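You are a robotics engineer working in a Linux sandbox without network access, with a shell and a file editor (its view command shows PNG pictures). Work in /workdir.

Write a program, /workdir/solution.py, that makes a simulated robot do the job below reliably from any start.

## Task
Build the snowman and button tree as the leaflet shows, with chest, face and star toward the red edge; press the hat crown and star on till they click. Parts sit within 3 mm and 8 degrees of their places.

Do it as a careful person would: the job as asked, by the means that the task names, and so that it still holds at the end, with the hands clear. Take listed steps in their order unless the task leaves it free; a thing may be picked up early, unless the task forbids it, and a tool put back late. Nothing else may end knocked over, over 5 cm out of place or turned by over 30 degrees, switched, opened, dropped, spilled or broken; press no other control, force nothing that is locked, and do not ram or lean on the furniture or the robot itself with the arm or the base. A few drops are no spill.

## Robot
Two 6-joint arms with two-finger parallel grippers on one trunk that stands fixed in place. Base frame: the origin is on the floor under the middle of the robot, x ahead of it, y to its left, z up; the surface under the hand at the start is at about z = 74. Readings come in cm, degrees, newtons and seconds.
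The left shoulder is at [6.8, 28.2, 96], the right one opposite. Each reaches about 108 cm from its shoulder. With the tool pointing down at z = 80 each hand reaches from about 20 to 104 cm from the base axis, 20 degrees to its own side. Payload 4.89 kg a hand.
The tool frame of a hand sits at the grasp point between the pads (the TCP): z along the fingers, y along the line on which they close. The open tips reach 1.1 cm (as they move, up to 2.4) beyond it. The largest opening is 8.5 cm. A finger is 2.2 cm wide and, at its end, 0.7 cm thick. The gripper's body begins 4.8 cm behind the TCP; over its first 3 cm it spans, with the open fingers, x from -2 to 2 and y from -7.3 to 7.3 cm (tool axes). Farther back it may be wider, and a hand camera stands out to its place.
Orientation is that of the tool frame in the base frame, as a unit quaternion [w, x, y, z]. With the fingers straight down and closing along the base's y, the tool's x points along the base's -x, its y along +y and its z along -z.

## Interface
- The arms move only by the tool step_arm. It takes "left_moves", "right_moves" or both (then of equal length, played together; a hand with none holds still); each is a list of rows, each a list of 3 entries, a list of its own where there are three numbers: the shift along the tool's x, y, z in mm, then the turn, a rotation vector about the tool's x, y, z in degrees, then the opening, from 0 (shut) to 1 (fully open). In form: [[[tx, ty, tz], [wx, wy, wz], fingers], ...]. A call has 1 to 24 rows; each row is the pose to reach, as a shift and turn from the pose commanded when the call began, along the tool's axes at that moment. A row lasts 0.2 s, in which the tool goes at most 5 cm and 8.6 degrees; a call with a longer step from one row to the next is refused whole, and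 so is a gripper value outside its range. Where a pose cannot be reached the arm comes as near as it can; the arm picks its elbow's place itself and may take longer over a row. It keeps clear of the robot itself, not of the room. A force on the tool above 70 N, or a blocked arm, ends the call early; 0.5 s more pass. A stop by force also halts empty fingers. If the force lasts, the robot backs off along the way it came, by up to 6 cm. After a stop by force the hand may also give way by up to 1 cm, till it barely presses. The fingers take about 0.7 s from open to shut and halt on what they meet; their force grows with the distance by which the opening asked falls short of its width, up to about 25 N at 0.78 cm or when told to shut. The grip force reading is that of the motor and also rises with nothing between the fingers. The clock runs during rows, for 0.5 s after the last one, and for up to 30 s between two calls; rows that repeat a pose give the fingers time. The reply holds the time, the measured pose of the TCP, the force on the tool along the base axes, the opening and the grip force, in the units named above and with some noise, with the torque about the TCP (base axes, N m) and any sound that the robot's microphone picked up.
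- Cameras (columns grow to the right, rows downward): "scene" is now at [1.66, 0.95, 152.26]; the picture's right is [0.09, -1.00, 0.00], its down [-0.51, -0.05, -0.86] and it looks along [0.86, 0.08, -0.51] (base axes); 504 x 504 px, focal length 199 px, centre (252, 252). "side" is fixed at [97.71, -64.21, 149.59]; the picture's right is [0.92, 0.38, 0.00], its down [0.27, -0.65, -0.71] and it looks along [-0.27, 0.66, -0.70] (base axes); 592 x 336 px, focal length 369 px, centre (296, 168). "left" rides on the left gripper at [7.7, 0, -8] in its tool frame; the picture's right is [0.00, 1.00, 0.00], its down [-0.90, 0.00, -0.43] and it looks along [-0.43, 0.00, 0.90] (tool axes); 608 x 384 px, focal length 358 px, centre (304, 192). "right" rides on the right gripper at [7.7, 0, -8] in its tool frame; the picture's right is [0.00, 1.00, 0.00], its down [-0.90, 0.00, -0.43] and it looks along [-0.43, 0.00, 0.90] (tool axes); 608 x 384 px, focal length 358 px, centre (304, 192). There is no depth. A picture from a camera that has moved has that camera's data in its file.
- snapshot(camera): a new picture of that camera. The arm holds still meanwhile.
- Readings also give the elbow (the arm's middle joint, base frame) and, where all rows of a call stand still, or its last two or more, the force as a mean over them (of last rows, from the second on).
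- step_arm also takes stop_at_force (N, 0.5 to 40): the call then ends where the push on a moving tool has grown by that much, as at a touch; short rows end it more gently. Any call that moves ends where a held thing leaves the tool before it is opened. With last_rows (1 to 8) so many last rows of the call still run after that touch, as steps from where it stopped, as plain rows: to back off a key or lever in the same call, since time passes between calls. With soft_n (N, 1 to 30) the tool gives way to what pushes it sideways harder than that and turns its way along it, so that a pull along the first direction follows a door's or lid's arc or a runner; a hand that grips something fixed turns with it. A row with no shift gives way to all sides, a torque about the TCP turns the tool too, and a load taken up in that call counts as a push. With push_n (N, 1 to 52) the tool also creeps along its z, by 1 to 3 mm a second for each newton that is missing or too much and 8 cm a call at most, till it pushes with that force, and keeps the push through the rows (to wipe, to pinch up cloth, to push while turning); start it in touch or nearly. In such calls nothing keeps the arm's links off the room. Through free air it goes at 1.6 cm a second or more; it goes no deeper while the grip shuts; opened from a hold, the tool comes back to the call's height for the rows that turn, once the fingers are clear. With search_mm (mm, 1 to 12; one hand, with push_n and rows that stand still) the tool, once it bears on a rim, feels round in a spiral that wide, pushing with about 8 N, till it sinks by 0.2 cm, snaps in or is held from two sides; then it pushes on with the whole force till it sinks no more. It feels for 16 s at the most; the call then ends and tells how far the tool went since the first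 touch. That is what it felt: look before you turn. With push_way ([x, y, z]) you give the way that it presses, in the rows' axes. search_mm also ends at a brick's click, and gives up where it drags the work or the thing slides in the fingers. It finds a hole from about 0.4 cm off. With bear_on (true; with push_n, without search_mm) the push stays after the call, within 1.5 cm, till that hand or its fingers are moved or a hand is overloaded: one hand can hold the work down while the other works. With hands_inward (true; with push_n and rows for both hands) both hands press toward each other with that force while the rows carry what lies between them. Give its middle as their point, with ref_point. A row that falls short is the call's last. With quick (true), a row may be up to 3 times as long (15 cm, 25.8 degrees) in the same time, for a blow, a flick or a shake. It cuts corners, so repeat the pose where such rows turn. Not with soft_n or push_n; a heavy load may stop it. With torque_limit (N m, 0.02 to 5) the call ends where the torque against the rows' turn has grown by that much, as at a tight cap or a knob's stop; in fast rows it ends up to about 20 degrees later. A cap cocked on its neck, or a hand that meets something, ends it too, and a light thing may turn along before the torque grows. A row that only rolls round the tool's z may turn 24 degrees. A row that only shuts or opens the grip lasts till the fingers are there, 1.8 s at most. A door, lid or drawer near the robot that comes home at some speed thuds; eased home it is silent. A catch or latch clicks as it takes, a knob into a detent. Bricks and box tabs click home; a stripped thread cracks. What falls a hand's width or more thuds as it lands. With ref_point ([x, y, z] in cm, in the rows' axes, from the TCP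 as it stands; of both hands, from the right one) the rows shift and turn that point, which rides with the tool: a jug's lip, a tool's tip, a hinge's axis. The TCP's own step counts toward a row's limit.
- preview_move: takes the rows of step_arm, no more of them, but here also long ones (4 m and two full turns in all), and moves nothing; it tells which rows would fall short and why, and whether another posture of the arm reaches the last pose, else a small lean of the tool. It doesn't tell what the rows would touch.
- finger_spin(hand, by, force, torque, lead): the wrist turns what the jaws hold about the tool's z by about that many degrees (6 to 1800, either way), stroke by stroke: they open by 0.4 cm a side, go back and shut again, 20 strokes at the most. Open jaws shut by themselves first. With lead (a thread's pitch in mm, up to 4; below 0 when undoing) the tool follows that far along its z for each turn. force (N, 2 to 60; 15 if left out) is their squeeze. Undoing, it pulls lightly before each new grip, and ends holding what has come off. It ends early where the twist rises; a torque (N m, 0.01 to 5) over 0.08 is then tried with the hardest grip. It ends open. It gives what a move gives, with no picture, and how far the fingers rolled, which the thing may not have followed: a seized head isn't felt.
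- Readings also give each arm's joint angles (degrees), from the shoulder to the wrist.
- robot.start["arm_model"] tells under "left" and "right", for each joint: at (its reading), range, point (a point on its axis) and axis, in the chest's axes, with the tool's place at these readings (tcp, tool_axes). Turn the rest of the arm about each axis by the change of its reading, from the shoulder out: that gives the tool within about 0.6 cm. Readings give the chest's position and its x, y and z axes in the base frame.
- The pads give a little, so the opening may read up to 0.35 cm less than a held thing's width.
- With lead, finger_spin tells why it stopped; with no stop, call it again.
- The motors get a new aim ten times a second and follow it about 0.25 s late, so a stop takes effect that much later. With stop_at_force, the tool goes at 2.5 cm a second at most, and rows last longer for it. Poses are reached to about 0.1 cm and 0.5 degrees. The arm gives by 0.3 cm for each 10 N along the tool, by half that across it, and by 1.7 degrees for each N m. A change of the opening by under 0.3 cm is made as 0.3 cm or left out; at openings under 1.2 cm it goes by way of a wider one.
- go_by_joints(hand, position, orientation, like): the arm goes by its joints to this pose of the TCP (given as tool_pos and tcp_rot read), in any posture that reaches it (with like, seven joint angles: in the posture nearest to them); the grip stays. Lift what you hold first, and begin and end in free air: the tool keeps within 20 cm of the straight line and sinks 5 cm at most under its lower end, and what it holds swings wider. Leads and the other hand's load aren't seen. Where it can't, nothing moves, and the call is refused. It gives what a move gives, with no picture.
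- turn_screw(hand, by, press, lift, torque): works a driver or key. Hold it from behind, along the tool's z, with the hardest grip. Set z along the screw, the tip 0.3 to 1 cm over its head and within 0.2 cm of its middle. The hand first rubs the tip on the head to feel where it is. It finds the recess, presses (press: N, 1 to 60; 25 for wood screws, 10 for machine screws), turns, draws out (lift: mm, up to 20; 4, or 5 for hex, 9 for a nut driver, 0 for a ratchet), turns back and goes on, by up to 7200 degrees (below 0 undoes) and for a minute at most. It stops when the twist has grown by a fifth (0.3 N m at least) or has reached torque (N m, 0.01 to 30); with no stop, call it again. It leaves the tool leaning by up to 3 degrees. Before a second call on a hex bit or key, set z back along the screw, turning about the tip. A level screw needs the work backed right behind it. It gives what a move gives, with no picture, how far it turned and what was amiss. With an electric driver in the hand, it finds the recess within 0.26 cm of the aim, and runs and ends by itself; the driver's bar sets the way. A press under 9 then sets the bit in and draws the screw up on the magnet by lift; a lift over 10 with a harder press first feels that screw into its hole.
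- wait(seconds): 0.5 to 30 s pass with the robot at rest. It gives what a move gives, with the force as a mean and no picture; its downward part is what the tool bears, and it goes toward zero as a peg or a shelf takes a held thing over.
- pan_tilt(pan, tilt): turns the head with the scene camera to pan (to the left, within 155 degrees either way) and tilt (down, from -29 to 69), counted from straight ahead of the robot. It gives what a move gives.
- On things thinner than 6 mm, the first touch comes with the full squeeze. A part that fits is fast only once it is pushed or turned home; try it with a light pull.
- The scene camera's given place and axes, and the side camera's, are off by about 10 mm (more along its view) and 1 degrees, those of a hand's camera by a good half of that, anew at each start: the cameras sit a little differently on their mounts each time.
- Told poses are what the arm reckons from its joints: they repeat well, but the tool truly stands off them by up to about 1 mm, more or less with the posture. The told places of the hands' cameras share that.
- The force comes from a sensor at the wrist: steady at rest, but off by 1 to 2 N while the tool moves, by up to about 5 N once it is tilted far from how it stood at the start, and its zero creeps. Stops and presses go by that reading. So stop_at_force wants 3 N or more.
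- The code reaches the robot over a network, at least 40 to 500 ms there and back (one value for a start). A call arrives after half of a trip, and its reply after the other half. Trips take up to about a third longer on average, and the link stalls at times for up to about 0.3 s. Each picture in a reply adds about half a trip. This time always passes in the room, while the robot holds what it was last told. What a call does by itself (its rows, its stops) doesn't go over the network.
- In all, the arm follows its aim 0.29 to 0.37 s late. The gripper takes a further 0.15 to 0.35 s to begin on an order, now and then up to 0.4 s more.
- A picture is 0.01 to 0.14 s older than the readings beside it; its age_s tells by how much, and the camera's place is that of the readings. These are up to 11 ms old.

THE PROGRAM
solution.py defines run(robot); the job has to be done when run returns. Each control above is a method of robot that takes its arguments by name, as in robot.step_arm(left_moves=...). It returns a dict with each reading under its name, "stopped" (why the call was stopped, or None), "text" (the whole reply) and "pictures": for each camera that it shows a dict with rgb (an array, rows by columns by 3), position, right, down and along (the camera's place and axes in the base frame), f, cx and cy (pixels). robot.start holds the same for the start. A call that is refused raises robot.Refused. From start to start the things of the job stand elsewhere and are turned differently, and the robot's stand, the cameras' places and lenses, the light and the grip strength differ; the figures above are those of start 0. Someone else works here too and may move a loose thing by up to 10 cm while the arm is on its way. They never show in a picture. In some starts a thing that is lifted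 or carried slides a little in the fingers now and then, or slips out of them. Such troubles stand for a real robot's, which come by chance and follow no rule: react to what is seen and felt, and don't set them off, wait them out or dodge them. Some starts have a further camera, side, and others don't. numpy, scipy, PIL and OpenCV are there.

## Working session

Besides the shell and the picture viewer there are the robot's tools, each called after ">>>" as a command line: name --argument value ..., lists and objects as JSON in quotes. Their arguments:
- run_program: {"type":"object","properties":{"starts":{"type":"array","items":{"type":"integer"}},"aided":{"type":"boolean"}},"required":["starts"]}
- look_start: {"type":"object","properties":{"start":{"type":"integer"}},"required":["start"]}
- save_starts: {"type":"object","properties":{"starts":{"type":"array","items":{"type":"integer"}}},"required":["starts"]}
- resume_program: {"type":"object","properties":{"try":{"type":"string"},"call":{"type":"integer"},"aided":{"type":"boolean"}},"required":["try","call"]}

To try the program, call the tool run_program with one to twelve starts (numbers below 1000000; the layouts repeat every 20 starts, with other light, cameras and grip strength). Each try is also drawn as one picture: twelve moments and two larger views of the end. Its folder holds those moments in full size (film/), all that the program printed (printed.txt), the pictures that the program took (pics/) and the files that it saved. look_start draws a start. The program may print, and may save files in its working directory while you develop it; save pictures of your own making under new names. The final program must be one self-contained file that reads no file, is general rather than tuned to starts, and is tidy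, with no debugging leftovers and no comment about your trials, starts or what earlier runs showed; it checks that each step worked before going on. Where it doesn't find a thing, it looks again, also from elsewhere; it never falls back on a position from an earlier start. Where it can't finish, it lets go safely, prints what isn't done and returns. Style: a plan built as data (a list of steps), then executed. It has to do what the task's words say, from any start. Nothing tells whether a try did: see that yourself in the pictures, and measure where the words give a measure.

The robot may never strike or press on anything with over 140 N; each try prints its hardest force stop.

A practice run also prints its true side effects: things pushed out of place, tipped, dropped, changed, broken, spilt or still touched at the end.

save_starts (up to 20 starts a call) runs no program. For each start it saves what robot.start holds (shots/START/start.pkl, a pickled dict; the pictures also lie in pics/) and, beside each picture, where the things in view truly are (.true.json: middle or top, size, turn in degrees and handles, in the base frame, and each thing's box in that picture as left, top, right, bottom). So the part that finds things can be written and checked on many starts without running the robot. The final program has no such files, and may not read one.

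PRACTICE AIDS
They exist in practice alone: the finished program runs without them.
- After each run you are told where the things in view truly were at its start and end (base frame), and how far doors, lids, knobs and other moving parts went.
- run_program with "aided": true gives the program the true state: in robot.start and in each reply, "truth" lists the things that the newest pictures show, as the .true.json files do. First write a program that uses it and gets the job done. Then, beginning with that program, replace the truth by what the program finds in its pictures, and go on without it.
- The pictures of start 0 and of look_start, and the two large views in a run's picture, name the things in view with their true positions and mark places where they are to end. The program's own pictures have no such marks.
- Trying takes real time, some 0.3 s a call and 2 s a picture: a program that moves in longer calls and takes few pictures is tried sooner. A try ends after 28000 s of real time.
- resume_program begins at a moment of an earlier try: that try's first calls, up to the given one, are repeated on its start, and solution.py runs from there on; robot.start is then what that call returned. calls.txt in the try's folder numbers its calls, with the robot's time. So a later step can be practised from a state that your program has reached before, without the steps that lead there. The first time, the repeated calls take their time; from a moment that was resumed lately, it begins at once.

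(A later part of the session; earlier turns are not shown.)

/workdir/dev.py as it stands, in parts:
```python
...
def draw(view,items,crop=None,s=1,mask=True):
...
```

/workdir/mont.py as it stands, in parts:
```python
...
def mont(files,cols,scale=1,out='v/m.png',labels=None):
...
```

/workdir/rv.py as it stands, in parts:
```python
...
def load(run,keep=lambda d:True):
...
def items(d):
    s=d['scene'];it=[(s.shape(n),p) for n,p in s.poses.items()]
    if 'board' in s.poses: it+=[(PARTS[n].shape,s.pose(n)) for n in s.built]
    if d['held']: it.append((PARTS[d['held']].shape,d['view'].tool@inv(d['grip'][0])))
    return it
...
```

>>> run_program --starts '[600,601,602,603,606,608,609,612,614,615,616,619]'

```text
start 600: the program ran to its end; ended at 543 s after 232 calls; force stops 0; side effects: snow band on the floor; picture: runs/024_start600/film.png
truly, at the start (base frame, cm): snow board middle [82.3, -0.4, 82.6], turned -176.0 degrees; large snowball middle [74.5, 29.8, 76.7], turned -90.0 degrees; snowman chest middle [83.7, 29.8, 76.3], turned -90.0 degrees; scarf ring middle [65.3, 38.3, 75.0], turned -90.0 degrees; snowman head middle [64.6, 21.3, 76.0], turned -90.0 degrees; hat brim middle [74.5, 21.3, 74.9], turned -90.0 degrees; hat band middle [85.3, 37.7, 74.9], turned -47.0 degrees; tree trunk middle [74.5, -15.7, 75.6], turned -90.0 degrees; widest green tree button middle [74.5, -24.2, 75.0], turned -90.0 degrees; widest teal tree button middle [65.3, -15.7, 75.0], turned -90.0 degrees; large green tree button middle [84.2, -28.1, 75.0], turned -119.0 degrees; large teal tree button middle [65.3, -32.7, 75.0], turned -90.0 degrees; medium green tree button middle [90.9, -18.1, 74.5], turned -116.0 degrees; medium teal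 tree button middle [74.5, -32.7, 75.0], turned -90.0 degrees; small green tree button middle [65.3, -24.2, 75.0], turned -90.0 degrees; small teal tree button middle [85.9, 18.5, 75.0], turned 20.0 degrees
truly, at the end (base frame, cm): snow board middle [82.8, 0.3, 82.6], turned -180.0 degrees; large snowball middle [88.4, -0.9, 78.2], turned -78.0 degrees; snowman chest middle [88.3, -0.9, 82.2], turned -180.0 degrees; scarf ring middle [88.4, -0.9, 84.6], turned -169.0 degrees; snowman head middle [88.4, -0.1, 86.6], turned -179.0 degrees; hat brim middle [88.4, -0.9, 88.5], turned -71.0 degrees; hat band middle [22.4, 12.2, 0.4], turned 113.0 degrees; tree trunk middle [77.3, -0.9, 77.1], turned -89.0 degrees; widest green tree button middle [74.5, -24.2, 75.0], turned -90.0 degrees; widest teal tree button middle [65.3, -15.7, 75.0], turned -90.0 degrees; large green tree button middle [84.2, -28.1, 75.0], turned -119.0 degrees; large teal tree button middle [65.3, -32.7, 75.0], turned -90.0 degrees; medium green tree button middle [90.9, -18.1, 74.5], turned -116.0 degrees; medium teal tree button middle [74.5, -32.7, 75.0], turned -90.0 degrees; small green tree button middle [65.3, -24.2, 75.0], turned -90.0 degrees; small teal tree button middle [85.9, 18.5, 75.0], turned 20.0 degrees
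hat band: the hat band slipped out of the fingers; trying again (t 407.6 call 172)
Stopped because the hat band is nowhere to be seen. Not in place: hat band, hat crown, widest green button, widest teal button, large green button, large teal button, medium green button, medium teal button, small green button, small teal button, star. (t 537.0 call 231)

start 601: the program ran to its end; ended at 673 s after 357 calls; force stops 0; side effects: none; picture: runs/024_start601/film.png
truly, at the start (base frame, cm): snow board middle [58.7, -1.5, 82.6], turned -84.0 degrees; large snowball middle [54.3, 24.9, 76.7], turned -88.0 degrees; snowman chest middle [63.5, 25.2, 76.3], turned -88.0 degrees; scarf ring middle [44.8, 33.1, 75.0], turned -88.0 degrees; snowman head middle [44.8, 16.1, 76.0], turned -88.0 degrees; hat brim middle [54.6, 16.4, 74.9], turned -88.0 degrees; hat band middle [63.2, 33.7, 74.9], turned -88.0 degrees; tree trunk middle [54.5, -20.7, 75.6], turned -90.0 degrees; widest green tree button middle [54.5, -29.2, 75.0], turned -90.0 degrees; widest teal tree button middle [45.3, -20.7, 75.0], turned -90.0 degrees; large green tree button middle [71.4, -18.2, 74.5], turned 125.0 degrees; large teal tree button middle [45.3, -37.7, 75.0], turned -90.0 degrees; medium green tree button middle [83.7, -24.7, 74.5], turned 6.0 degrees; medium teal tree button middle [54.5, -37.7, 75.0], turned -90.0 degrees; small green tree button middle [45.3, -29.2, 75.0], turned -90.0 degrees; small teal tree button middle [63.8, 16.7, 75.0], turned -88.0 degrees
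truly, at the end (base frame, cm): snow board middle [58.7, -1.6, 82.6], turned -84.0 degrees; large snowball middle [59.4, 4.1, 78.2], turned -113.0 degrees; snowman chest middle [59.4, 4.1, 82.2], turned -84.0 degrees; scarf ring middle [59.4, 4.1, 84.6], turned -142.0 degrees; snowman head middle [58.8, 4.0, 86.6], turned -83.0 degrees; hat brim middle [59.4, 4.1, 88.5], turned -102.0 degrees; hat band middle [59.4, 4.1, 89.4], turned -102.0 degrees; tree trunk middle [60.6, -7.0, 77.1], turned -73.0 degrees; widest green tree button middle [60.5, -7.1, 78.7], turned -64.0 degrees; widest teal tree button middle [60.5, -7.0, 79.8], turned -82.0 degrees; large green tree button middle [60.6, -7.0, 80.9], turned 150.0 degrees; large teal tree button middle [60.6, -7.0, 82.0], turned -77.0 degrees; medium green tree button middle [60.6, -7.0, 83.1], turned 1.0 degrees; medium teal tree button middle [60.6, -7.1, 84.2], turned -54.0 degrees; small green tree button middle [60.5, -7.1, 85.3], turned -53.0 degrees; small teal tree button middle [60.5, -7.1, 86.4], turned -132.0 degrees
The snowman and the tree are built. (t 668.9 call 356)

start 602: the program ran to its end; ended at 843 s after 356 calls; force stops 0; side effects: none; picture: runs/024_start602/film.png
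truly, at the start (base frame, cm): snow board middle [75.8, -3.5, 82.6], turned -97.0 degrees; large snowball middle [69.9, 23.7, 76.7], turned -91.0 degrees; snowman chest middle [79.1, 23.6, 76.3], turned -91.0 degrees; scarf ring middle [60.8, 32.3, 75.0], turned -91.0 degrees; snowman head middle [60.0, 15.3, 76.0], turned -91.0 degrees; hat brim middle [69.8, 15.2, 74.9], turned -91.0 degrees; hat band middle [79.2, 32.1, 74.9], turned -91.0 degrees; tree trunk middle [68.8, -21.6, 75.6], turned -88.0 degrees; widest green tree button middle [69.1, -30.1, 75.0], turned -88.0 degrees; widest teal tree button middle [59.6, -21.9, 75.0], turned -88.0 degrees; large green tree button middle [86.6, -39.5, 74.5], turned -97.0 degrees; large teal tree button middle [60.1, -38.9, 75.0], turned -88.0 degrees; medium green tree button middle [89.7, -14.3, 74.5], turned -40.0 degrees; medium teal tree button middle [69.3, -38.6, 75.0], turned -88.0 degrees; small green tree button middle [59.9, -30.4, 75.0], turned -88.0 degrees; small teal tree button middle [82.7, 15.8, 75.0], turned 121.0 degrees
truly, at the end (base frame, cm): snow board middle [76.0, -3.4, 82.6], turned -96.0 degrees; large snowball middle [77.7, 2.0, 78.2], turned -105.0 degrees; snowman chest middle [77.8, 2.0, 82.2], turned -95.0 degrees; scarf ring middle [77.7, 2.1, 84.6], turned -148.0 degrees; snowman head middle [77.0, 2.1, 86.6], turned -96.0 degrees; hat brim middle [77.7, 2.1, 88.5], turned -118.0 degrees; hat band middle [77.7, 2.1, 89.4], turned -117.0 degrees; tree trunk middle [76.6, -9.1, 77.1], turned -95.0 degrees; widest green tree button middle [76.6, -9.1, 78.7], turned -74.0 degrees; widest teal tree button middle [76.6, -9.1, 79.8], turned -105.0 degrees; large green tree button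 middle [76.6, -9.1, 80.9], turned -62.0 degrees; large teal tree button middle [76.6, -9.1, 82.0], turned -74.0 degrees; medium green tree button middle [76.6, -9.1, 83.1], turned -17.0 degrees; medium teal tree button middle [76.6, -9.1, 84.2], turned -73.0 degrees; small green tree button middle [76.6, -9.1, 85.3], turned -104.0 degrees; small teal tree button middle [76.5, -9.1, 86.4], turned 105.0 degrees
The snowman and the tree are built. (t 837.8 call 355)

start 603: the program ran to its end; ended at 760 s after 365 calls; force stops 0; side effects: none; picture: runs/024_start603/film.png
truly, at the start (base frame, cm): snow board middle [73.9, 2.6, 82.6], turned 133.0 degrees; large snowball middle [74.1, 31.0, 76.7], turned -90.0 degrees; snowman chest middle [83.3, 31.0, 76.3], turned -90.0 degrees; scarf ring middle [65.0, 39.6, 75.0], turned -90.0 degrees; snowman head middle [64.3, 22.6, 76.0], turned -90.0 degrees; hat brim middle [74.1, 22.5, 74.9], turned -90.0 degrees; hat band middle [83.4, 39.5, 74.9], turned -90.0 degrees; tree trunk middle [73.2, -18.8, 75.6], turned -98.0 degrees; widest green tree button middle [72.0, -27.2, 75.0], turned -98.0 degrees; widest teal tree button middle [64.1, -17.6, 75.0], turned -98.0 degrees; large green tree button middle [102.7, -22.2, 74.5], turned -46.0 degrees; large teal tree button middle [61.8, -34.4, 75.0], turned -98.0 degrees; medium green tree button middle [94.7, -9.1, 74.5], turned 176.0 degrees; medium teal tree button middle [70.9, -35.6, 75.0], turned -98.0 degrees; small green tree button middle [62.9, -26.0, 75.0], turned -98.0 degrees; small teal tree button middle [88.8, 14.8, 74.5], turned 113.0 degrees
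truly, at the end (base frame, cm): snow board middle [73.9, 2.5, 82.6], turned 133.0 degrees; large snowball middle [76.9, -2.4, 78.2], turned -83.0 degrees; snowman chest middle [76.9, -2.4, 82.2], turned 133.0 degrees; scarf ring middle [76.9, -2.5, 84.6], turned -161.0 degrees; snowman head middle [77.4, -2.0, 86.6], turned 132.0 degrees; hat brim middle [76.9, -2.4, 88.5], turned -128.0 degrees; hat band middle [76.9, -2.4, 89.4], turned -147.0 degrees; tree trunk middle [69.2, 5.8, 77.1], turned -65.0 degrees; widest green tree button middle [69.3, 5.7, 78.7], turned -65.0 degrees; widest teal tree button middle [69.2, 5.7, 79.8], turned -75.0 degrees; large green tree button middle [69.2, 5.8, 80.9], turned -61.0 degrees; large teal tree button middle [69.2, 5.7, 82.0], turned -55.0 degrees; medium green tree button middle [69.2, 5.7, 83.1], turned -136.0 degrees; medium teal tree button middle [69.3, 5.8, 84.2], turned -79.0 degrees; small green tree button middle [69.2, 5.8, 85.3], turned -80.0 degrees; small teal tree button middle [69.2, 5.7, 86.4], turned 76.0 degrees
medium green button: the fingers shut to 0.0 cm instead of on the medium green button; trying again (t 533.0 call 261)
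The snowman and the tree are built. (t 755.4 call 364)

start 606: the program ran to its end; ended at 732 s after 364 calls; force stops 0; side effects: none; picture: runs/024_start606/film.png
truly, at the start (base frame, cm): snow board middle [59.5, 3.4, 82.6], turned 63.0 degrees; large snowball middle [59.5, 29.8, 76.7], turned -90.0 degrees; snowman chest middle [68.7, 29.8, 76.3], turned -90.0 degrees; scarf ring middle [50.3, 38.3, 75.0], turned -90.0 degrees; snowman head middle [49.7, 21.3, 76.0], turned -90.0 degrees; hat brim middle [59.5, 21.3, 74.9], turned -90.0 degrees; hat band middle [69.8, 39.6, 74.9], turned 40.0 degrees; tree trunk middle [59.2, -16.3, 75.6], turned -92.0 degrees; widest green tree button middle [59.0, -24.8, 75.0], turned -92.0 degrees; widest teal tree button middle [50.0, -16.0, 75.0], turned -92.0 degrees; large green tree button middle [76.2, -16.7, 74.5], turned -81.0 degrees; large teal tree button middle [49.5, -33.0, 75.0], turned -92.0 degrees; medium green tree button middle [68.1, -25.1, 75.0], turned -92.0 degrees; medium teal tree button middle [58.7, -33.3, 75.0], turned -92.0 degrees; small green tree button middle [49.8, -24.5, 75.0], turned -92.0 degrees; small teal tree button middle [72.4, 19.4, 75.0], turned -161.0 degrees
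truly, at the end (base frame, cm): snow board middle [59.6, 4.1, 82.6], turned 58.0 degrees; large snowball middle [55.7, 0.0, 78.2], turned -121.0 degrees; snowman chest middle [55.7, 0.0, 82.2], turned 59.0 degrees; scarf ring middle [55.7, 0.0, 84.6], turned -163.0 degrees; snowman head middle [56.3, -0.4, 86.6], turned 58.0 degrees; hat brim middle [55.7, 0.0, 88.5], turned -122.0 degrees; hat band middle [55.7, 0.0, 89.4], turned -33.0 degrees; tree trunk middle [61.6, 9.5, 77.1], turned -83.0 degrees; widest green tree button middle [61.7, 9.5, 78.7], turned -63.0 degrees; widest teal tree button middle [61.6, 9.4, 79.8], turned -63.0 degrees; large green tree button middle [61.6, 9.5, 80.9], turned -52.0 degrees; large teal tree button middle [61.6, 9.5, 82.0], turned -34.0 degrees; medium green tree button middle [61.6, 9.4, 83.1], turned -64.0 degrees; medium teal tree button middle [61.7, 9.5, 84.2], turned -31.0 degrees; small green tree button middle [61.7, 9.5, 85.3], turned -31.0 degrees; small teal tree button middle [61.6, 9.5, 86.4], turned 177.0 degrees
head: the head cannot be placed in this grip; trying again (t 290.9 call 136)
head: the head cannot be placed in this grip; trying again (t 290.9 call 136)
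The snowman and the tree are built. (t 727.7 call 363)

start 608: the program ran to its end; ended at 712 s after 357 calls; force stops 0; side effects: none; picture: runs/024_start608/film.png
truly, at the start (base frame, cm): snow board middle [53.1, -0.9, 82.6], turned 177.0 degrees; large snowball middle [54.0, 23.4, 76.7], turned -83.0 degrees; snowman chest middle [64.2, 21.2, 76.3], turned -1.0 degrees; scarf ring middle [43.9, 30.7, 75.0], turned -83.0 degrees; snowman head middle [45.3, 13.7, 76.0], turned -83.0 degrees; hat brim middle [55.1, 14.9, 74.9], turned -83.0 degrees; hat band middle [63.8, 31.4, 74.9], turned 103.0 degrees; tree trunk middle [54.5, -20.7, 75.6], turned -90.0 degrees; widest green tree button middle [54.5, -29.2, 75.0], turned -90.0 degrees; widest teal tree button middle [45.3, -20.7, 75.0], turned -90.0 degrees; large green tree button middle [64.5, -26.3, 75.0], turned 25.0 degrees; large teal tree button middle [45.3, -37.7, 75.0], turned -90.0 degrees; medium green tree button middle [75.8, -20.6, 74.5], turned -11.0 degrees; medium teal tree button middle [54.5, -37.7, 75.0], turned -90.0 degrees; small green tree button middle [45.3, -29.2, 75.0], turned -90.0 degrees; small teal tree button middle [64.9, 14.4, 75.0], turned 88.0 degrees
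truly, at the end (base frame, cm): snow board middle [53.2, -1.0, 82.6], turned 178.0 degrees; large snowball middle [58.8, -2.4, 78.2], turned -93.0 degrees; snowman chest middle [58.8, -2.5, 82.2], turned 177.0 degrees; scarf ring middle [58.8, -2.4, 84.6], turned -127.0 degrees; snowman head middle [58.8, -1.8, 86.6], turned 178.0 degrees; hat brim middle [58.8, -2.4, 88.5], turned -105.0 degrees; hat band middle [58.8, -2.4, 89.4], turned 101.0 degrees; tree trunk middle [47.6, -2.0, 77.1], turned -40.0 degrees; widest green tree button middle [47.6, -2.0, 78.7], turned -100.0 degrees; widest teal tree button middle [47.6, -2.1, 79.8], turned -58.0 degrees; large green tree button middle [47.6, -2.1, 80.9], turned 30.0 degrees; large teal tree button middle [47.6, -2.1, 82.0], turned -82.0 degrees; medium green tree button middle [47.6, -2.1, 83.1], turned -32.0 degrees; medium teal tree button middle [47.6, -2.1, 84.2], turned -89.0 degrees; small green tree button middle [47.6, -2.1, 85.3], turned -63.0 degrees; small teal tree button middle [47.6, -2.1, 86.4], turned 46.0 degrees
The snowman and the tree are built. (t 708.7 call 356)

start 609: the program ran to its end; ended at 473 s after 197 calls; force stops 0; side effects: none; picture: runs/024_start609/film.png
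truly, at the start (base frame, cm): snow board middle [62.3, -1.5, 82.6], turned 8.0 degrees; large snowball middle [65.0, 28.0, 76.7], turned -89.0 degrees; snowman chest middle [74.7, 26.2, 76.3], turned 9.0 degrees; scarf ring middle [55.6, 36.3, 75.0], turned -89.0 degrees; snowman head middle [55.3, 19.3, 76.0], turned -89.0 degrees; hat brim middle [65.1, 19.5, 74.9], turned -89.0 degrees; hat band middle [77.4, 34.1, 74.9], turned 96.0 degrees; tree trunk middle [63.5, -24.4, 75.6], turned -92.0 degrees; widest green tree button middle [63.3, -32.9, 75.0], turned -92.0 degrees; widest teal tree button middle [54.3, -24.1, 75.0], turned -92.0 degrees; large green tree button middle [72.7, -24.6, 75.0], turned -92.0 degrees; large teal tree button middle [53.9, -41.1, 75.0], turned -92.0 degrees; medium green tree button middle [81.6, -22.1, 74.5], turned 178.0 degrees; medium teal tree button middle [63.1, -41.4, 75.0], turned -92.0 degrees; small green tree button middle [54.1, -32.6, 75.0], turned -92.0 degrees; small teal tree button middle [74.3, 19.6, 75.0], turned -89.0 degrees
truly, at the end (base frame, cm): snow board middle [62.4, -1.4, 82.6], turned 8.0 degrees; large snowball middle [56.7, -1.0, 78.2], turned -95.0 degrees; snowman chest middle [74.7, 26.2, 76.3], turned 9.0 degrees; scarf ring middle [55.6, 36.3, 75.0], turned -89.0 degrees; snowman head middle [55.3, 19.3, 76.0], turned -89.0 degrees; hat brim middle [65.1, 19.5, 74.9], turned -89.0 degrees; hat band middle [77.4, 34.1, 74.9], turned 96.0 degrees; tree trunk middle [67.8, 0.6, 77.1], turned -86.0 degrees; widest green tree button middle [63.3, -32.9, 75.0], turned -92.0 degrees; widest teal tree button middle [54.3, -24.1, 75.0], turned -92.0 degrees; large green tree button middle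 [72.7, -24.6, 75.0], turned -92.0 degrees; large teal tree button middle [53.9, -41.1, 75.0], turned -92.0 degrees; medium green tree button middle [81.6, -22.1, 74.5], turned 178.0 degrees; medium teal tree button middle [63.1, -41.4, 75.0], turned -92.0 degrees; small green tree button middle [54.1, -32.6, 75.0], turned -92.0 degrees; small teal tree button middle [74.3, 19.6, 75.0], turned -89.0 degrees
snowball: the snowball slipped out of the fingers; trying again (t 209.6 call 94)
snowball: the left arm has no free way; trying again (t 469.6 call 196)
snowball: the left arm has no free way; trying again (t 469.6 call 196)
snowball: the left arm has no free way; trying again (t 469.6 call 196)
snowball: the left arm has no free way; trying again (t 469.6 call 196)
snowball: the left arm has no free way; trying again (t 469.6 call 196)
snowball: the left arm has no free way; trying again (t 469.6 call 196)
snowball: the left arm has no free way; trying again (t 469.6 call 196)
snowball: the left arm has no free way; trying again (t 469.6 call 196)
snowball: the left arm has no free way; trying again (t 469.6 call 196)
Stopped because the snowball is not in its place. Not in place: snowball, chest, scarf, head, hat brim, hat band, hat crown, widest green button, widest teal button, large green button, large teal button, medium green button, medium teal button, small green button, small teal button, star. (t 469.6 call 196)

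start 612: the program ran to its end; ended at 651 s after 344 calls; force stops 0; side effects: none; picture: runs/024_start612/film.png
truly, at the start (base frame, cm): snow board middle [56.4, -2.1, 82.6], turned 5.0 degrees; large snowball middle [53.7, 24.7, 76.7], turned -93.0 degrees; snowman chest middle [62.9, 24.3, 76.3], turned -93.0 degrees; scarf ring middle [44.9, 33.6, 75.0], turned -93.0 degrees; snowman head middle [43.5, 16.6, 76.0], turned -93.0 degrees; hat brim middle [53.4, 16.2, 74.9], turned -93.0 degrees; hat band middle [63.3, 32.8, 74.9], turned -93.0 degrees; tree trunk middle [53.8, -19.9, 75.6], turned -99.0 degrees; widest green tree button middle [52.5, -28.3, 75.0], turned -99.0 degrees; widest teal tree button middle [44.7, -18.4, 75.0], turned -99.0 degrees; large green tree button middle [73.4, -14.6, 74.5], turned -135.0 degrees; large teal tree button middle [42.0, -35.2, 75.0], turned -99.0 degrees; medium green tree button middle [72.9, -24.6, 74.5], turned -171.0 degrees; medium teal tree button middle [51.1, -36.7, 75.0], turned -99.0 degrees; small green tree button middle [43.4, -26.8, 75.0], turned -99.0 degrees; small teal tree button middle [64.9, 12.6, 75.0], turned -120.0 degrees
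truly, at the end (base frame, cm): snow board middle [56.3, -2.2, 82.6], turned 6.0 degrees; large snowball middle [50.6, -1.6, 78.2], turned -95.0 degrees; snowman chest middle [50.6, -1.6, 82.2], turned 5.0 degrees; scarf ring middle [50.6, -1.7, 84.6], turned -146.0 degrees; snowman head middle [50.7, -2.3, 86.6], turned 6.0 degrees; hat brim middle [50.6, -1.6, 88.5], turned -107.0 degrees; hat band middle [50.6, -1.6, 89.4], turned -87.0 degrees; tree trunk middle [61.7, -0.6, 77.1], turned -84.0 degrees; widest green tree button middle [61.8, -0.5, 78.7], turned -83.0 degrees; widest teal tree button middle [61.8, -0.6, 79.8], turned -104.0 degrees; large green tree button middle [61.7, -0.5, 80.9], turned -119.0 degrees; large teal tree button middle [61.7, -0.5, 82.0], turned -102.0 degrees; medium green tree button middle [61.7, -0.5, 83.1], turned -154.0 degrees; medium teal tree button middle [61.7, -0.6, 84.2], turned -92.0 degrees; small green tree button middle [61.7, -0.6, 85.3], turned -113.0 degrees; small teal tree button middle [61.7, -0.6, 86.4], turned -126.0 degrees
The snowman and the tree are built. (t 648.0 call 343)

start 614: the program ran to its end; ended at 637 s after 323 calls; force stops 0; side effects: none; picture: runs/024_start614/film.png
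truly, at the start (base frame, cm): snow board middle [55.7, -1.2, 82.6], turned 25.0 degrees; large snowball middle [55.5, 23.9, 76.7], turned -91.0 degrees; snowman chest middle [64.7, 23.8, 76.3], turned -91.0 degrees; scarf ring middle [46.4, 32.5, 75.0], turned -91.0 degrees; snowman head middle [45.6, 15.5, 76.0], turned -91.0 degrees; hat brim middle [55.4, 15.4, 74.9], turned -91.0 degrees; hat band middle [64.8, 32.3, 74.9], turned -91.0 degrees; tree trunk middle [53.2, -19.9, 75.6], turned -94.0 degrees; widest green tree button middle [52.6, -28.4, 75.0], turned -94.0 degrees; widest teal tree button middle [44.0, -19.3, 75.0], turned -94.0 degrees; large green tree button middle [76.9, -14.3, 74.5], turned 7.0 degrees; large teal tree button middle [42.9, -36.3, 75.0], turned -94.0 degrees; medium green tree button middle [64.0, -39.4, 75.0], turned -5.0 degrees; medium teal tree button middle [52.1, -36.9, 75.0], turned -94.0 degrees; small green tree button middle [43.4, -27.8, 75.0], turned -94.0 degrees; small teal tree button middle [67.9, 12.4, 75.0], turned -62.0 degrees
truly, at the end (base frame, cm): snow board middle [55.8, -1.1, 82.6], turned 25.0 degrees; large snowball middle [50.2, -2.4, 78.2], turned -92.0 degrees; snowman chest middle [50.2, -2.4, 82.2], turned 26.0 degrees; scarf ring middle [50.2, -2.4, 84.6], turned -137.0 degrees; snowman head middle [50.4, -3.0, 86.6], turned 25.0 degrees; hat brim middle [50.2, -2.4, 88.5], turned -105.0 degrees; hat band middle [50.3, -2.5, 89.4], turned -95.0 degrees; tree trunk middle [60.3, 2.4, 77.1], turned -78.0 degrees; widest green tree button middle [60.3, 2.4, 78.7], turned -79.0 degrees; widest teal tree button middle [60.3, 2.3, 79.8], turned -98.0 degrees; large green tree button middle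 [60.3, 2.3, 80.9], turned 32.0 degrees; large teal tree button middle [60.2, 2.3, 82.0], turned -89.0 degrees; medium green tree button middle [60.4, 2.4, 83.1], turned 31.0 degrees; medium teal tree button middle [60.4, 2.3, 84.2], turned -48.0 degrees; small green tree button middle [60.4, 2.3, 85.3], turned -49.0 degrees; small teal tree button middle [67.9, 12.4, 75.0], turned -62.0 degrees
small teal button: no grip reaches the small teal button; trying again (t 593.4 call 303)
small teal button: no grip reaches the small teal button; trying again (t 597.0 call 305)
small teal button: no grip reaches the small teal button; trying again (t 600.9 call 307)
small teal button: no grip reaches the small teal button; trying again (t 603.8 call 309)
small teal button: no grip reaches the small teal button; trying again (t 607.7 call 311)
small teal button: no grip reaches the small teal button; trying again (t 611.8 call 313)
small teal button: no grip reaches the small teal button; trying again (t 615.7 call 315)
small teal button: no grip reaches the small teal button; trying again (t 619.1 call 317)
small teal button: no grip reaches the small teal button; trying again (t 623.1 call 319)
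small teal button: no grip reaches the small teal button; trying again (t 627.1 call 321)
Stopped because the small teal button is not in its place. Not in place: small teal button, star. (t 627.1 call 321)

start 615: the program ran to its end; ended at 726 s after 344 calls; force stops 0; side effects: none; picture: runs/024_start615/film.png
truly, at the start (base frame, cm): snow board middle [76.9, -1.4, 82.6], turned -74.0 degrees; large snowball middle [74.5, 26.4, 76.7], turned -93.0 degrees; snowman chest middle [83.7, 25.9, 76.3], turned -93.0 degrees; scarf ring middle [65.8, 35.4, 75.0], turned -93.0 degrees; snowman head middle [64.2, 18.5, 76.0], turned -93.0 degrees; hat brim middle [74.1, 18.0, 74.9], turned -93.0 degrees; hat band middle [84.2, 34.4, 74.9], turned -93.0 degrees; tree trunk middle [74.5, -20.7, 75.6], turned -90.0 degrees; widest green tree button middle [74.5, -29.2, 75.0], turned -90.0 degrees; widest teal tree button middle [65.3, -20.7, 75.0], turned -90.0 degrees; large green tree button middle [91.6, -32.8, 74.5], turned 169.0 degrees; large teal tree button middle [65.3, -37.7, 75.0], turned -90.0 degrees; medium green tree button middle [93.7, -15.4, 74.5], turned -81.0 degrees; medium teal tree button middle [74.5, -37.7, 75.0], turned -90.0 degrees; small green tree button middle [65.3, -29.2, 75.0], turned -90.0 degrees; small teal tree button middle [86.5, 17.5, 75.0], turned 105.0 degrees
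truly, at the end (base frame, cm): snow board middle [76.9, -1.3, 82.6], turned -74.0 degrees; large snowball middle [76.6, 4.4, 78.2], turned -105.0 degrees; snowman chest middle [76.6, 4.3, 82.2], turned -74.0 degrees; scarf ring middle [76.5, 4.4, 84.6], turned -137.0 degrees; snowman head middle [75.9, 4.1, 86.6], turned -74.0 degrees; hat brim middle [76.5, 4.4, 88.5], turned -108.0 degrees; hat band middle [76.5, 4.4, 89.4], turned -116.0 degrees; tree trunk middle [79.6, -6.3, 77.1], turned -94.0 degrees; widest green tree button middle [79.5, -6.4, 78.7], turned -84.0 degrees; widest teal tree button middle [79.5, -6.4, 79.8], turned -114.0 degrees; large green tree button middle [79.6, -6.4, 80.9], turned -165.0 degrees; large teal tree button middle [79.5, -6.4, 82.0], turned -75.0 degrees; medium green tree button middle [79.6, -6.4, 83.1], turned -54.0 degrees; medium teal tree button middle [79.5, -6.4, 84.2], turned -83.0 degrees; small green tree button middle [79.6, -6.4, 85.3], turned -103.0 degrees; small teal tree button middle [79.6, -6.5, 86.4], turned 93.0 degrees
The snowman and the tree are built. (t 721.7 call 343)

start 616: the program ran to its end; ended at 736 s after 369 calls; force stops 0; side effects: none; picture: runs/024_start616/film.png
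truly, at the start (base frame, cm): snow board middle [55.1, 8.5, 82.6], turned 27.0 degrees; large snowball middle [54.1, 35.2, 76.7], turned -91.0 degrees; snowman chest middle [63.3, 35.0, 76.3], turned -91.0 degrees; scarf ring middle [45.1, 43.9, 75.0], turned -91.0 degrees; snowman head middle [44.0, 26.9, 76.0], turned -91.0 degrees; hat brim middle [53.9, 26.7, 74.9], turned -91.0 degrees; hat band middle [63.5, 43.5, 74.9], turned -91.0 degrees; tree trunk middle [50.6, -12.9, 75.6], turned -87.0 degrees; widest green tree button middle [51.1, -21.4, 75.0], turned -87.0 degrees; widest teal tree button middle [41.4, -13.5, 75.0], turned -87.0 degrees; large green tree button middle [75.3, -20.5, 74.5], turned -89.0 degrees; large teal tree button middle [42.5, -30.5, 75.0], turned -87.0 degrees; medium green tree button middle [75.5, -6.3, 74.5], turned -29.0 degrees; medium teal tree button middle [51.6, -29.9, 75.0], turned -87.0 degrees; small green tree button middle [41.9, -22.0, 75.0], turned -87.0 degrees; small teal tree button middle [63.1, 26.5, 75.0], turned -91.0 degrees
truly, at the end (base frame, cm): snow board middle [55.1, 8.5, 82.6], turned 27.0 degrees; large snowball middle [49.6, 7.0, 78.2], turned -91.0 degrees; snowman chest middle [49.6, 7.0, 82.2], turned 28.0 degrees; scarf ring middle [49.6, 7.0, 84.6], turned -105.0 degrees; snowman head middle [49.9, 6.5, 86.6], turned 28.0 degrees; hat brim middle [49.5, 7.1, 88.5], turned -124.0 degrees; hat band middle [49.6, 7.0, 89.4], turned -105.0 degrees; tree trunk middle [59.5, 12.1, 77.1], turned -46.0 degrees; widest green tree button middle [59.6, 12.2, 78.7], turned -77.0 degrees; widest teal tree button middle [59.6, 12.1, 79.8], turned -99.0 degrees; large green tree button middle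 [59.5, 12.2, 80.9], turned -72.0 degrees; large teal tree button middle [59.6, 12.2, 82.0], turned -90.0 degrees; medium green tree button middle [59.5, 12.1, 83.1], turned -12.0 degrees; medium teal tree button middle [59.6, 12.1, 84.2], turned -90.0 degrees; small green tree button middle [59.6, 12.2, 85.3], turned -99.0 degrees; small teal tree button middle [59.5, 12.1, 86.4], turned -101.0 degrees
hat brim: the hat brim is no longer under the fingers; trying again (t 319.1 call 153)
The snowman and the tree are built. (t 732.8 call 368)

start 619: the program ran to its end; ended at 767 s after 361 calls; force stops 0; side effects: none; picture: runs/024_start619/film.png
truly, at the start (base frame, cm): snow board middle [72.6, -1.0, 82.6], turned -9.0 degrees; large snowball middle [69.5, 24.8, 76.7], turned -90.0 degrees; snowman chest middle [78.7, 24.8, 76.3], turned -90.0 degrees; scarf ring middle [60.3, 33.3, 75.0], turned -90.0 degrees; snowman head middle [59.6, 16.3, 76.0], turned -90.0 degrees; hat brim middle [69.5, 16.3, 74.9], turned -90.0 degrees; hat band middle [78.7, 33.3, 74.9], turned -90.0 degrees; tree trunk middle [68.6, -23.9, 75.6], turned -94.0 degrees; widest green tree button middle [67.9, -32.4, 75.0], turned -94.0 degrees; widest teal tree button middle [59.4, -23.2, 75.0], turned -94.0 degrees; large green tree button middle [77.8, -24.6, 75.0], turned -94.0 degrees; large teal tree button middle [58.1, -40.1, 75.0], turned -94.0 degrees; medium green tree button middle [86.4, -31.6, 74.5], turned -37.0 degrees; medium teal tree button middle [67.3, -40.8, 75.0], turned -94.0 degrees; small green tree button middle [58.8, -31.7, 75.0], turned -94.0 degrees; small teal tree button middle [77.8, 15.0, 75.0], turned 87.0 degrees
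truly, at the end (base frame, cm): snow board middle [72.7, -0.9, 82.6], turned -9.0 degrees; large snowball middle [67.3, 1.1, 78.2], turned -122.0 degrees; snowman chest middle [67.4, 1.1, 82.2], turned -8.0 degrees; scarf ring middle [67.3, 1.2, 84.6], turned -140.0 degrees; snowman head middle [67.2, 0.5, 86.6], turned -8.0 degrees; hat brim middle [67.4, 1.1, 88.5], turned -99.0 degrees; hat band middle [67.3, 1.1, 89.4], turned -120.0 degrees; tree trunk middle [78.4, -0.5, 77.1], turned -103.0 degrees; widest green tree button middle [78.4, -0.5, 78.7], turned -93.0 degrees; widest teal tree button middle [78.3, -0.5, 79.8], turned -124.0 degrees; large green tree button middle [78.4, -0.5, 80.9], turned -103.0 degrees; large teal tree button middle [78.3, -0.6, 82.0], turned -113.0 degrees; medium green tree button middle [78.4, -0.5, 83.1], turned 5.0 degrees; medium teal tree button middle [78.4, -0.5, 84.2], turned -73.0 degrees; small green tree button middle [78.4, -0.5, 85.3], turned -113.0 degrees; small teal tree button middle [78.4, -0.6, 86.4], turned 88.0 degrees
small teal button: the right arm fell short; trying again (t 615.5 call 300)
The snowman and the tree are built. (t 760.9 call 360)
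```

```bash
cd /workdir; cat lg.py; python st.py 024 | cut -c1-420; tail -qn1 runs/024_*/dbg.txt | tr '\n' ' '; echo; python lg.py 024_start600 "hat band" 2500; python lg.py 024_start609 snowball 2500
```

```text
import sys,glob,re
run=sys.argv[1]
f=glob.glob(f'/workdir/runs/{run}*/dbg.txt')[0] if '_' in run else sorted(glob.glob(f'/workdir/runs/*_start{run}/dbg.txt'))[-1]
want=sys.argv[2].split(',') if len(sys.argv)>2 else None
lim=int(sys.argv[3]) if len(sys.argv)>3 else 1500
secs=[['setup','']]
for l in open(f):
    l=l.rstrip()
    if re.match(r'^[a-z ]+ [0-9.]+$',l): secs.append([l,'']);continue
    name=secs[-1][0].rsplit(' ',1)[0]
    l=re.sub(r'[(),]','',l).replace(name+' ','').replace('track board','tb').replace('heading','h').replace('lean','l')
    l=re.sub(r'(\.\d\d)\d+',r'\1',l);l=re.sub(r'\.0?(?=[\s\]]|$)','',l);l=re.sub(r'-0(?=[\s\]]|$)','0',l);l=re.sub(r'(?<![\d])0\.','.',l);l=re.sub(r'\s+',' ',l).replace('[ ','[').replace(' ]',']').strip()
    secs[-1][1]+=l+' | '
for n,t in secs:
    if want is None or any(w in n for w in want): print('#',n,t[:lim])
start600 tru:catch11.8/12.4 hea:catch1.5/6.1 hatban:heard: thud t 405.8 call 171 hatban:stopped: stopped in row 7 (left hand): the held thing left the tool; t hatban:heard: thud t 407.6 call 172 <hat band: the hat band slipped out of the fingers> <Stopped because the hat band is nowhere to be seen. Not in place: hat >
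start601 che:tip0.0(0.0,0.0) hea:hand0.73/0.86 x0.24/0.24 t-13.08 lartea:catch0.5/6.9 lartea:catch0.5/6.9 lartea:catch0.5/6.9 lartea:catch0.5/6.9 lartea:catch0.5/6.9 medtea:side1.9,-2.2
start602 sca:side1.8,1.9 medtea:side1.7,-1.4 smatea:side-2.5,1.5
start603 gif:side1.7,2.4 che:tip0.0(0.0,0.0) hea:hand0.71/0.71 x0.26/0.26 t-9.18 <medium green button: the fingers shut to 0.0 cm instead of on the medi>
start606 <head: the head cannot be placed in this grip> <head: the head cannot be placed in this grip> widgre:tip0.0(0.0,0.0) widtea:tip0.0(0.0,0.0) largre:catch7.3/8.0 medgre:tip0.0(0.0,0.0) medgre:catch5.2/5.8 medtea:tip0.0(0.0,0.0) medtea:side1.4,2.0 smagre:tip0.0(0.0,0.0) smagre:side1.7,2.2 smatea:tip0.0(0.0,0.0) smatea:catch1.9/2.5
start608 che:tip0.0(0.0,0.0) widtea:tip0.0(0.0,0.0) widtea:catch0.4/9.1 widtea:catch0.4/9.1 widtea:catch0.4/9.1 widtea:catch0.4/9.1 smatea:tip0.0(0.0,0.0)
start609 <snowball: the snowball slipped out of the fingers> unm:sight0.41 unm:sight0.39 unm:sight0.33 unm:sight0.37 unm:sight0.46 unm:sight0.31 unm:sight0.38 unm:sight0.32 unm:sight0.35 unm:sight0.39 unm:sight0.43 <snowball: the left arm has no free way> <snowball: the left arm has no free way> <snowball: the left arm has no free way> <snowball: the left arm has no free way> <snowball: the left arm has no free way> 
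start612 sca:tip0.0(0.0,0.0) hatcro:tip0.0(0.0,0.0) lartea:side2.0,2.8 medgre:side2.8,1.8 medtea:side1.8,2.0 smagre:side1.7,1.5 sta:catch0.8/1.4
start614 che:tip0.0(0.0,0.0) hatcro:tip0.0(0.0,0.0) smagre:side1.9,2.6 <small teal button: no grip reaches the small teal button> <small teal button: no grip reaches the small teal button> <small teal button: no grip reaches the small teal button> <small teal button: no grip reaches the small teal button> <small teal button: no grip reaches the small teal button> <small teal button: no grip reaches the small teal but
start615 
start616 tru:tip0.0(0.0,0.0) che:tip0.0(0.0,0.0) hatbri:pre0.07 <hat brim: the hat brim is no longer under the fingers> largre:tip1.0(0.07,0.05) unm:tip0.89(0.06,0.06) medtea:tip0.88(0.05,0.06) smagre:tip1.0(0.07,0.05)
start619 che:tip0.0(0.0,0.0) smatea:stopped: fell short [77.82 14.6  83.27] [-0.3 -1.6 -0.9] 3.85 <small teal button: the right arm fell short> sta:hand0.79/0.94 x0.04/0.05 t0.0
   real 812 cpu 64    real 1094 cpu 79    real 1209 cpu 94    real 1160 cpu 89    real 1155 cpu 87    real 1104 cpu 77    real 788 cpu 139    real 1049 cpu 78    real 1022 cpu 95    real 1108 cpu 79    real 1118 cpu 90    real 1141 cpu 90 
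# hat band 390.0 sight .93 [85.43 37.6 74.39] 0 0 [.08 -.12 -.01] | take left cost 0 h -190 l 33 2.74 4.34 | pregrip 1 68 [-.04 .04 .02] | gap 2.64 [1.3 -2.7 -1.1] | heard: thud t 405.8 call 171 | stopped: stopped in row 7 left hand: the held thing left the tool; the commanded pose is now the [85.15 35.4 97.09] [1.2 -2.6 -1.3] 0 | heard: thud t 407.6 call 172 | hat band: the slipped out of the fingers; trying again | 
# snowball 180.2 sight .96 [65.04 28.04 74.47] 0 0 [-.08 -.07 0] | take left cost 0 h -40 l 33 5.4 7 | pregrip 1 120 [.02 -.02 .01] | gap 5.35 [-.2 -.7 -.9] | in hand .83 106 [0 -.06 0 0 0 0] .83 107 [0 -.06 0 0 0 0] | tb 1 117 [.04 -.02 .1] | tip 1 12 [-.05 -.01] | place h -41 l 33 short 1.03 cost .7 | snowball: the slipped out of the fingers; trying again | 
```

```bash
cd /workdir && grep -n "leaflet\|mount" runs/024_*/dbg.txt | grep -v track | cut -c6-170 | sed 's/dbg.txt:[0-9]*://' | grep leaflet; python rv.py 024_start600 | tr '|' '\n' | tail -45 | head -14 | tr '\n' '|'; sed -n 165,176p runs/024_start600/calls.txt; ls runs/024_start600/film
```

```text
024_start600/    leaflet [((0.2), (0.84), 102), ((0.15), (0.65), 115), ((0.26), (0.81), 104)]
024_start601/    leaflet [((0.32), (0.81), 301), ((0.14), (0.56), 318), ((0.09), (0.55), 284)]
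024_start602/    leaflet [((0.44), (0.93), 205), ((0.13), (0.59), 194), ((0.13), (0.56), 176)]
024_start603/    leaflet [((0.3), (0.88), 124), ((0.08), (0.46), 165), ((0.08), (0.46), 97)]
024_start606/    leaflet [((0.28), (0.79), 202), ((0.13), (0.62), 267), ((0.19), (0.77), 197)]
024_start608/    leaflet [((0.38), (0.89), 313), ((0.23), (0.74), 277), ((0.12), (0.63), 325)]
024_start609/    leaflet [((0.42), (0.88), 219), ((0.23), (0.74), 160), ((0.21), (0.64), 254)]
024_start612/    leaflet [((0.46), (0.89), 261), ((0.15), (0.57), 357), ((0.12), (0.6), 263)]
024_start614/    leaflet [((0.26), (0.7), 359), ((0.11), (0.49), 312), ((0.14), (0.55), 341)]
024_start615/    leaflet [((0.24), (0.82), 119), ((0.17), (0.64), 121), ((0.07), (0.47), 35)]
024_start616/    leaflet [((0.15), (0.63), 208), ((0.14), (0.58), 189), ((0.31), (0.88), 222)]
024_start619/    leaflet [((0.29), (0.8), 184), ((0.16), (0.6), 191), ((0.11), (0.6), 122)]
 33 look chest c101 | 34 pregrip chest c103 | 35 hover chest c107 | 36 after chest c115 | 37 look scarf c117 | 38 pregrip scarf c119 | 39 hover scarf c123 | 40 after scarf c130 | 41 look head c132 | 42 pregrip head c134 | 43 hover head c139 | 44 after head c149 | 45 look hat brim c151 | 46 pregrip hat brim c153 |165 395.5 s step_arm
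166 395.8 s snapshot
167 398.3 s step_arm
168 398.7 s snapshot
169 401.1 s step_arm
170 403.4 s step_arm
171 405.8 s step_arm
172 407.6 s step_arm
173 413.9 s step_arm
174 419.4 s step_arm
175 419.9 s snapshot
176 424.8 s step_arm
00_0s.png
01_25s.png
02_42s.png
03_79s.png
04_134s.png
05_159s.png
06_203s.png
07_240s.png
08_299s.png
09_374s.png
10_442s.png
11_543s.png
```

```bash
cd /workdir && cat > t46.py <<'E'
from rv import *
ims=[];nm=[]
L=load('024_start600',lambda d:'band' in d['tag'])
for d in L: ims.append(draw(d['view'],items(d)));nm.append('600 '+d['tag'])
L=load('024_start609')
print([(d['k'],d['tag'],d['call']) for d in L[27:]][:70])
k=[d['k'] for d in L if d['tag']=='hover snowball'][0]
for d in L[k:k+3]+L[-1:]: ims.append(draw(d['view'],items(d)));nm.append('609 '+d['tag'])
L=load('024_start614',lambda d:'look small teal' in d['tag'])
for d in L[:1]: ims.append(draw(d['view'],items(d)));nm.append('614 '+d['tag'])
mont(ims,3,.8,'v/a.png',nm)
E
python t46.py | cut -c1-1500; sed -n 88,96p runs/024_start609/calls.txt; grep -A14 "snowball slipped" runs/024_start609/dbg.txt | cut -c1-150
```

```text
[(27, 'low gift', 74), (28, 'after gift', 81), (29, 'look snowball', 83), (30, 'pregrip snowball', 85), (31, 'hover snowball', 89), (32, 'look snowball', 97), (33, 'look snowball', 99), (34, 'survey', 102), (35, 'look snowball', 105), (36, 'look snowball', 107), (37, 'survey', 109), (38, 'survey', 111), (39, 'survey', 113), (40, 'survey', 115), (41, 'survey', 117), (42, 'survey', 119), (43, 'look snowball', 121), (44, 'look snowball', 123), (45, 'survey', 126), (46, 'look snowball', 128), (47, 'look snowball', 130), (48, 'survey', 132), (49, 'survey', 134), (50, 'survey', 136), (51, 'survey', 138), (52, 'survey', 140), (53, 'survey', 142), (54, 'look snowball', 144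), (55, 'look snowball', 146), (56, 'survey', 149), (57, 'look snowball', 151), (58, 'look snowball', 153), (59, 'survey', 155), (60, 'survey', 157), (61, 'survey', 159), (62, 'survey', 161), (63, 'survey', 163), (64, 'survey', 165), (65, 'survey', 168), (66, 'survey', 170), (67, 'survey', 172), (68, 'survey', 174), (69, 'survey', 176), (70, 'look snowball', 178), (71, 'look snowball', 180), (72, 'survey', 182), (73, 'survey', 184), (74, 'survey', 186), (75, 'survey', 188), (76, 'survey', 190), (77, 'survey', 192), (78, 'look snowball', 194), (79, 'look snowball', 196)]
88 196.5 s step_arm
89 196.5 s snapshot
90 198.2 s step_arm
91 199.7 s step_arm
92 203.6 s step_arm
93 207.3 s step_arm
94 209.6 s step_arm
95 214.1 s step_arm
96 217.4 s step_arm
snowball: the snowball slipped out of the fingers; trying again
   unmoved 0.3
   sight snowball 0.41 [56.88 -1.11 75.98] -1.3 0.4 [-0.14  0.19  0.01]
   unmoved 0.25
   sight snowball 0.39 [56.93 -1.27 75.98] -1.3 0.4 [-0.09  0.03  0.01]
   track board 0.99 293 [-0.02  0.08 -0.9 ]
   track blue tray 1.0 35 [0.02 0.05 0.01]
   track tan tray 0.96 28 [-0.05 -0.02 -0.06]
   sight snowball 0.33 [66.75 -3.12 75.97] 0.0 0.0 [-2.27 -0.91  0.  ]
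   sight snowball 0.37 [69.09 -1.83 75.97] 0.0 0.0 [0.07 0.38 0.  ]
   track board 0.95 267 [-0.05 -0.05 -0.  ]
   track blue tray 0.98 47 [-0.14  0.09  0.17]
   track tan tray 0.92 16 [ 0.   -0.11  0.36]
   track board 0.95 1026 [ 0.01 -0.02 -0.01]
   track blue tray 1.0 87 [-0.   -0.    0.12]
```

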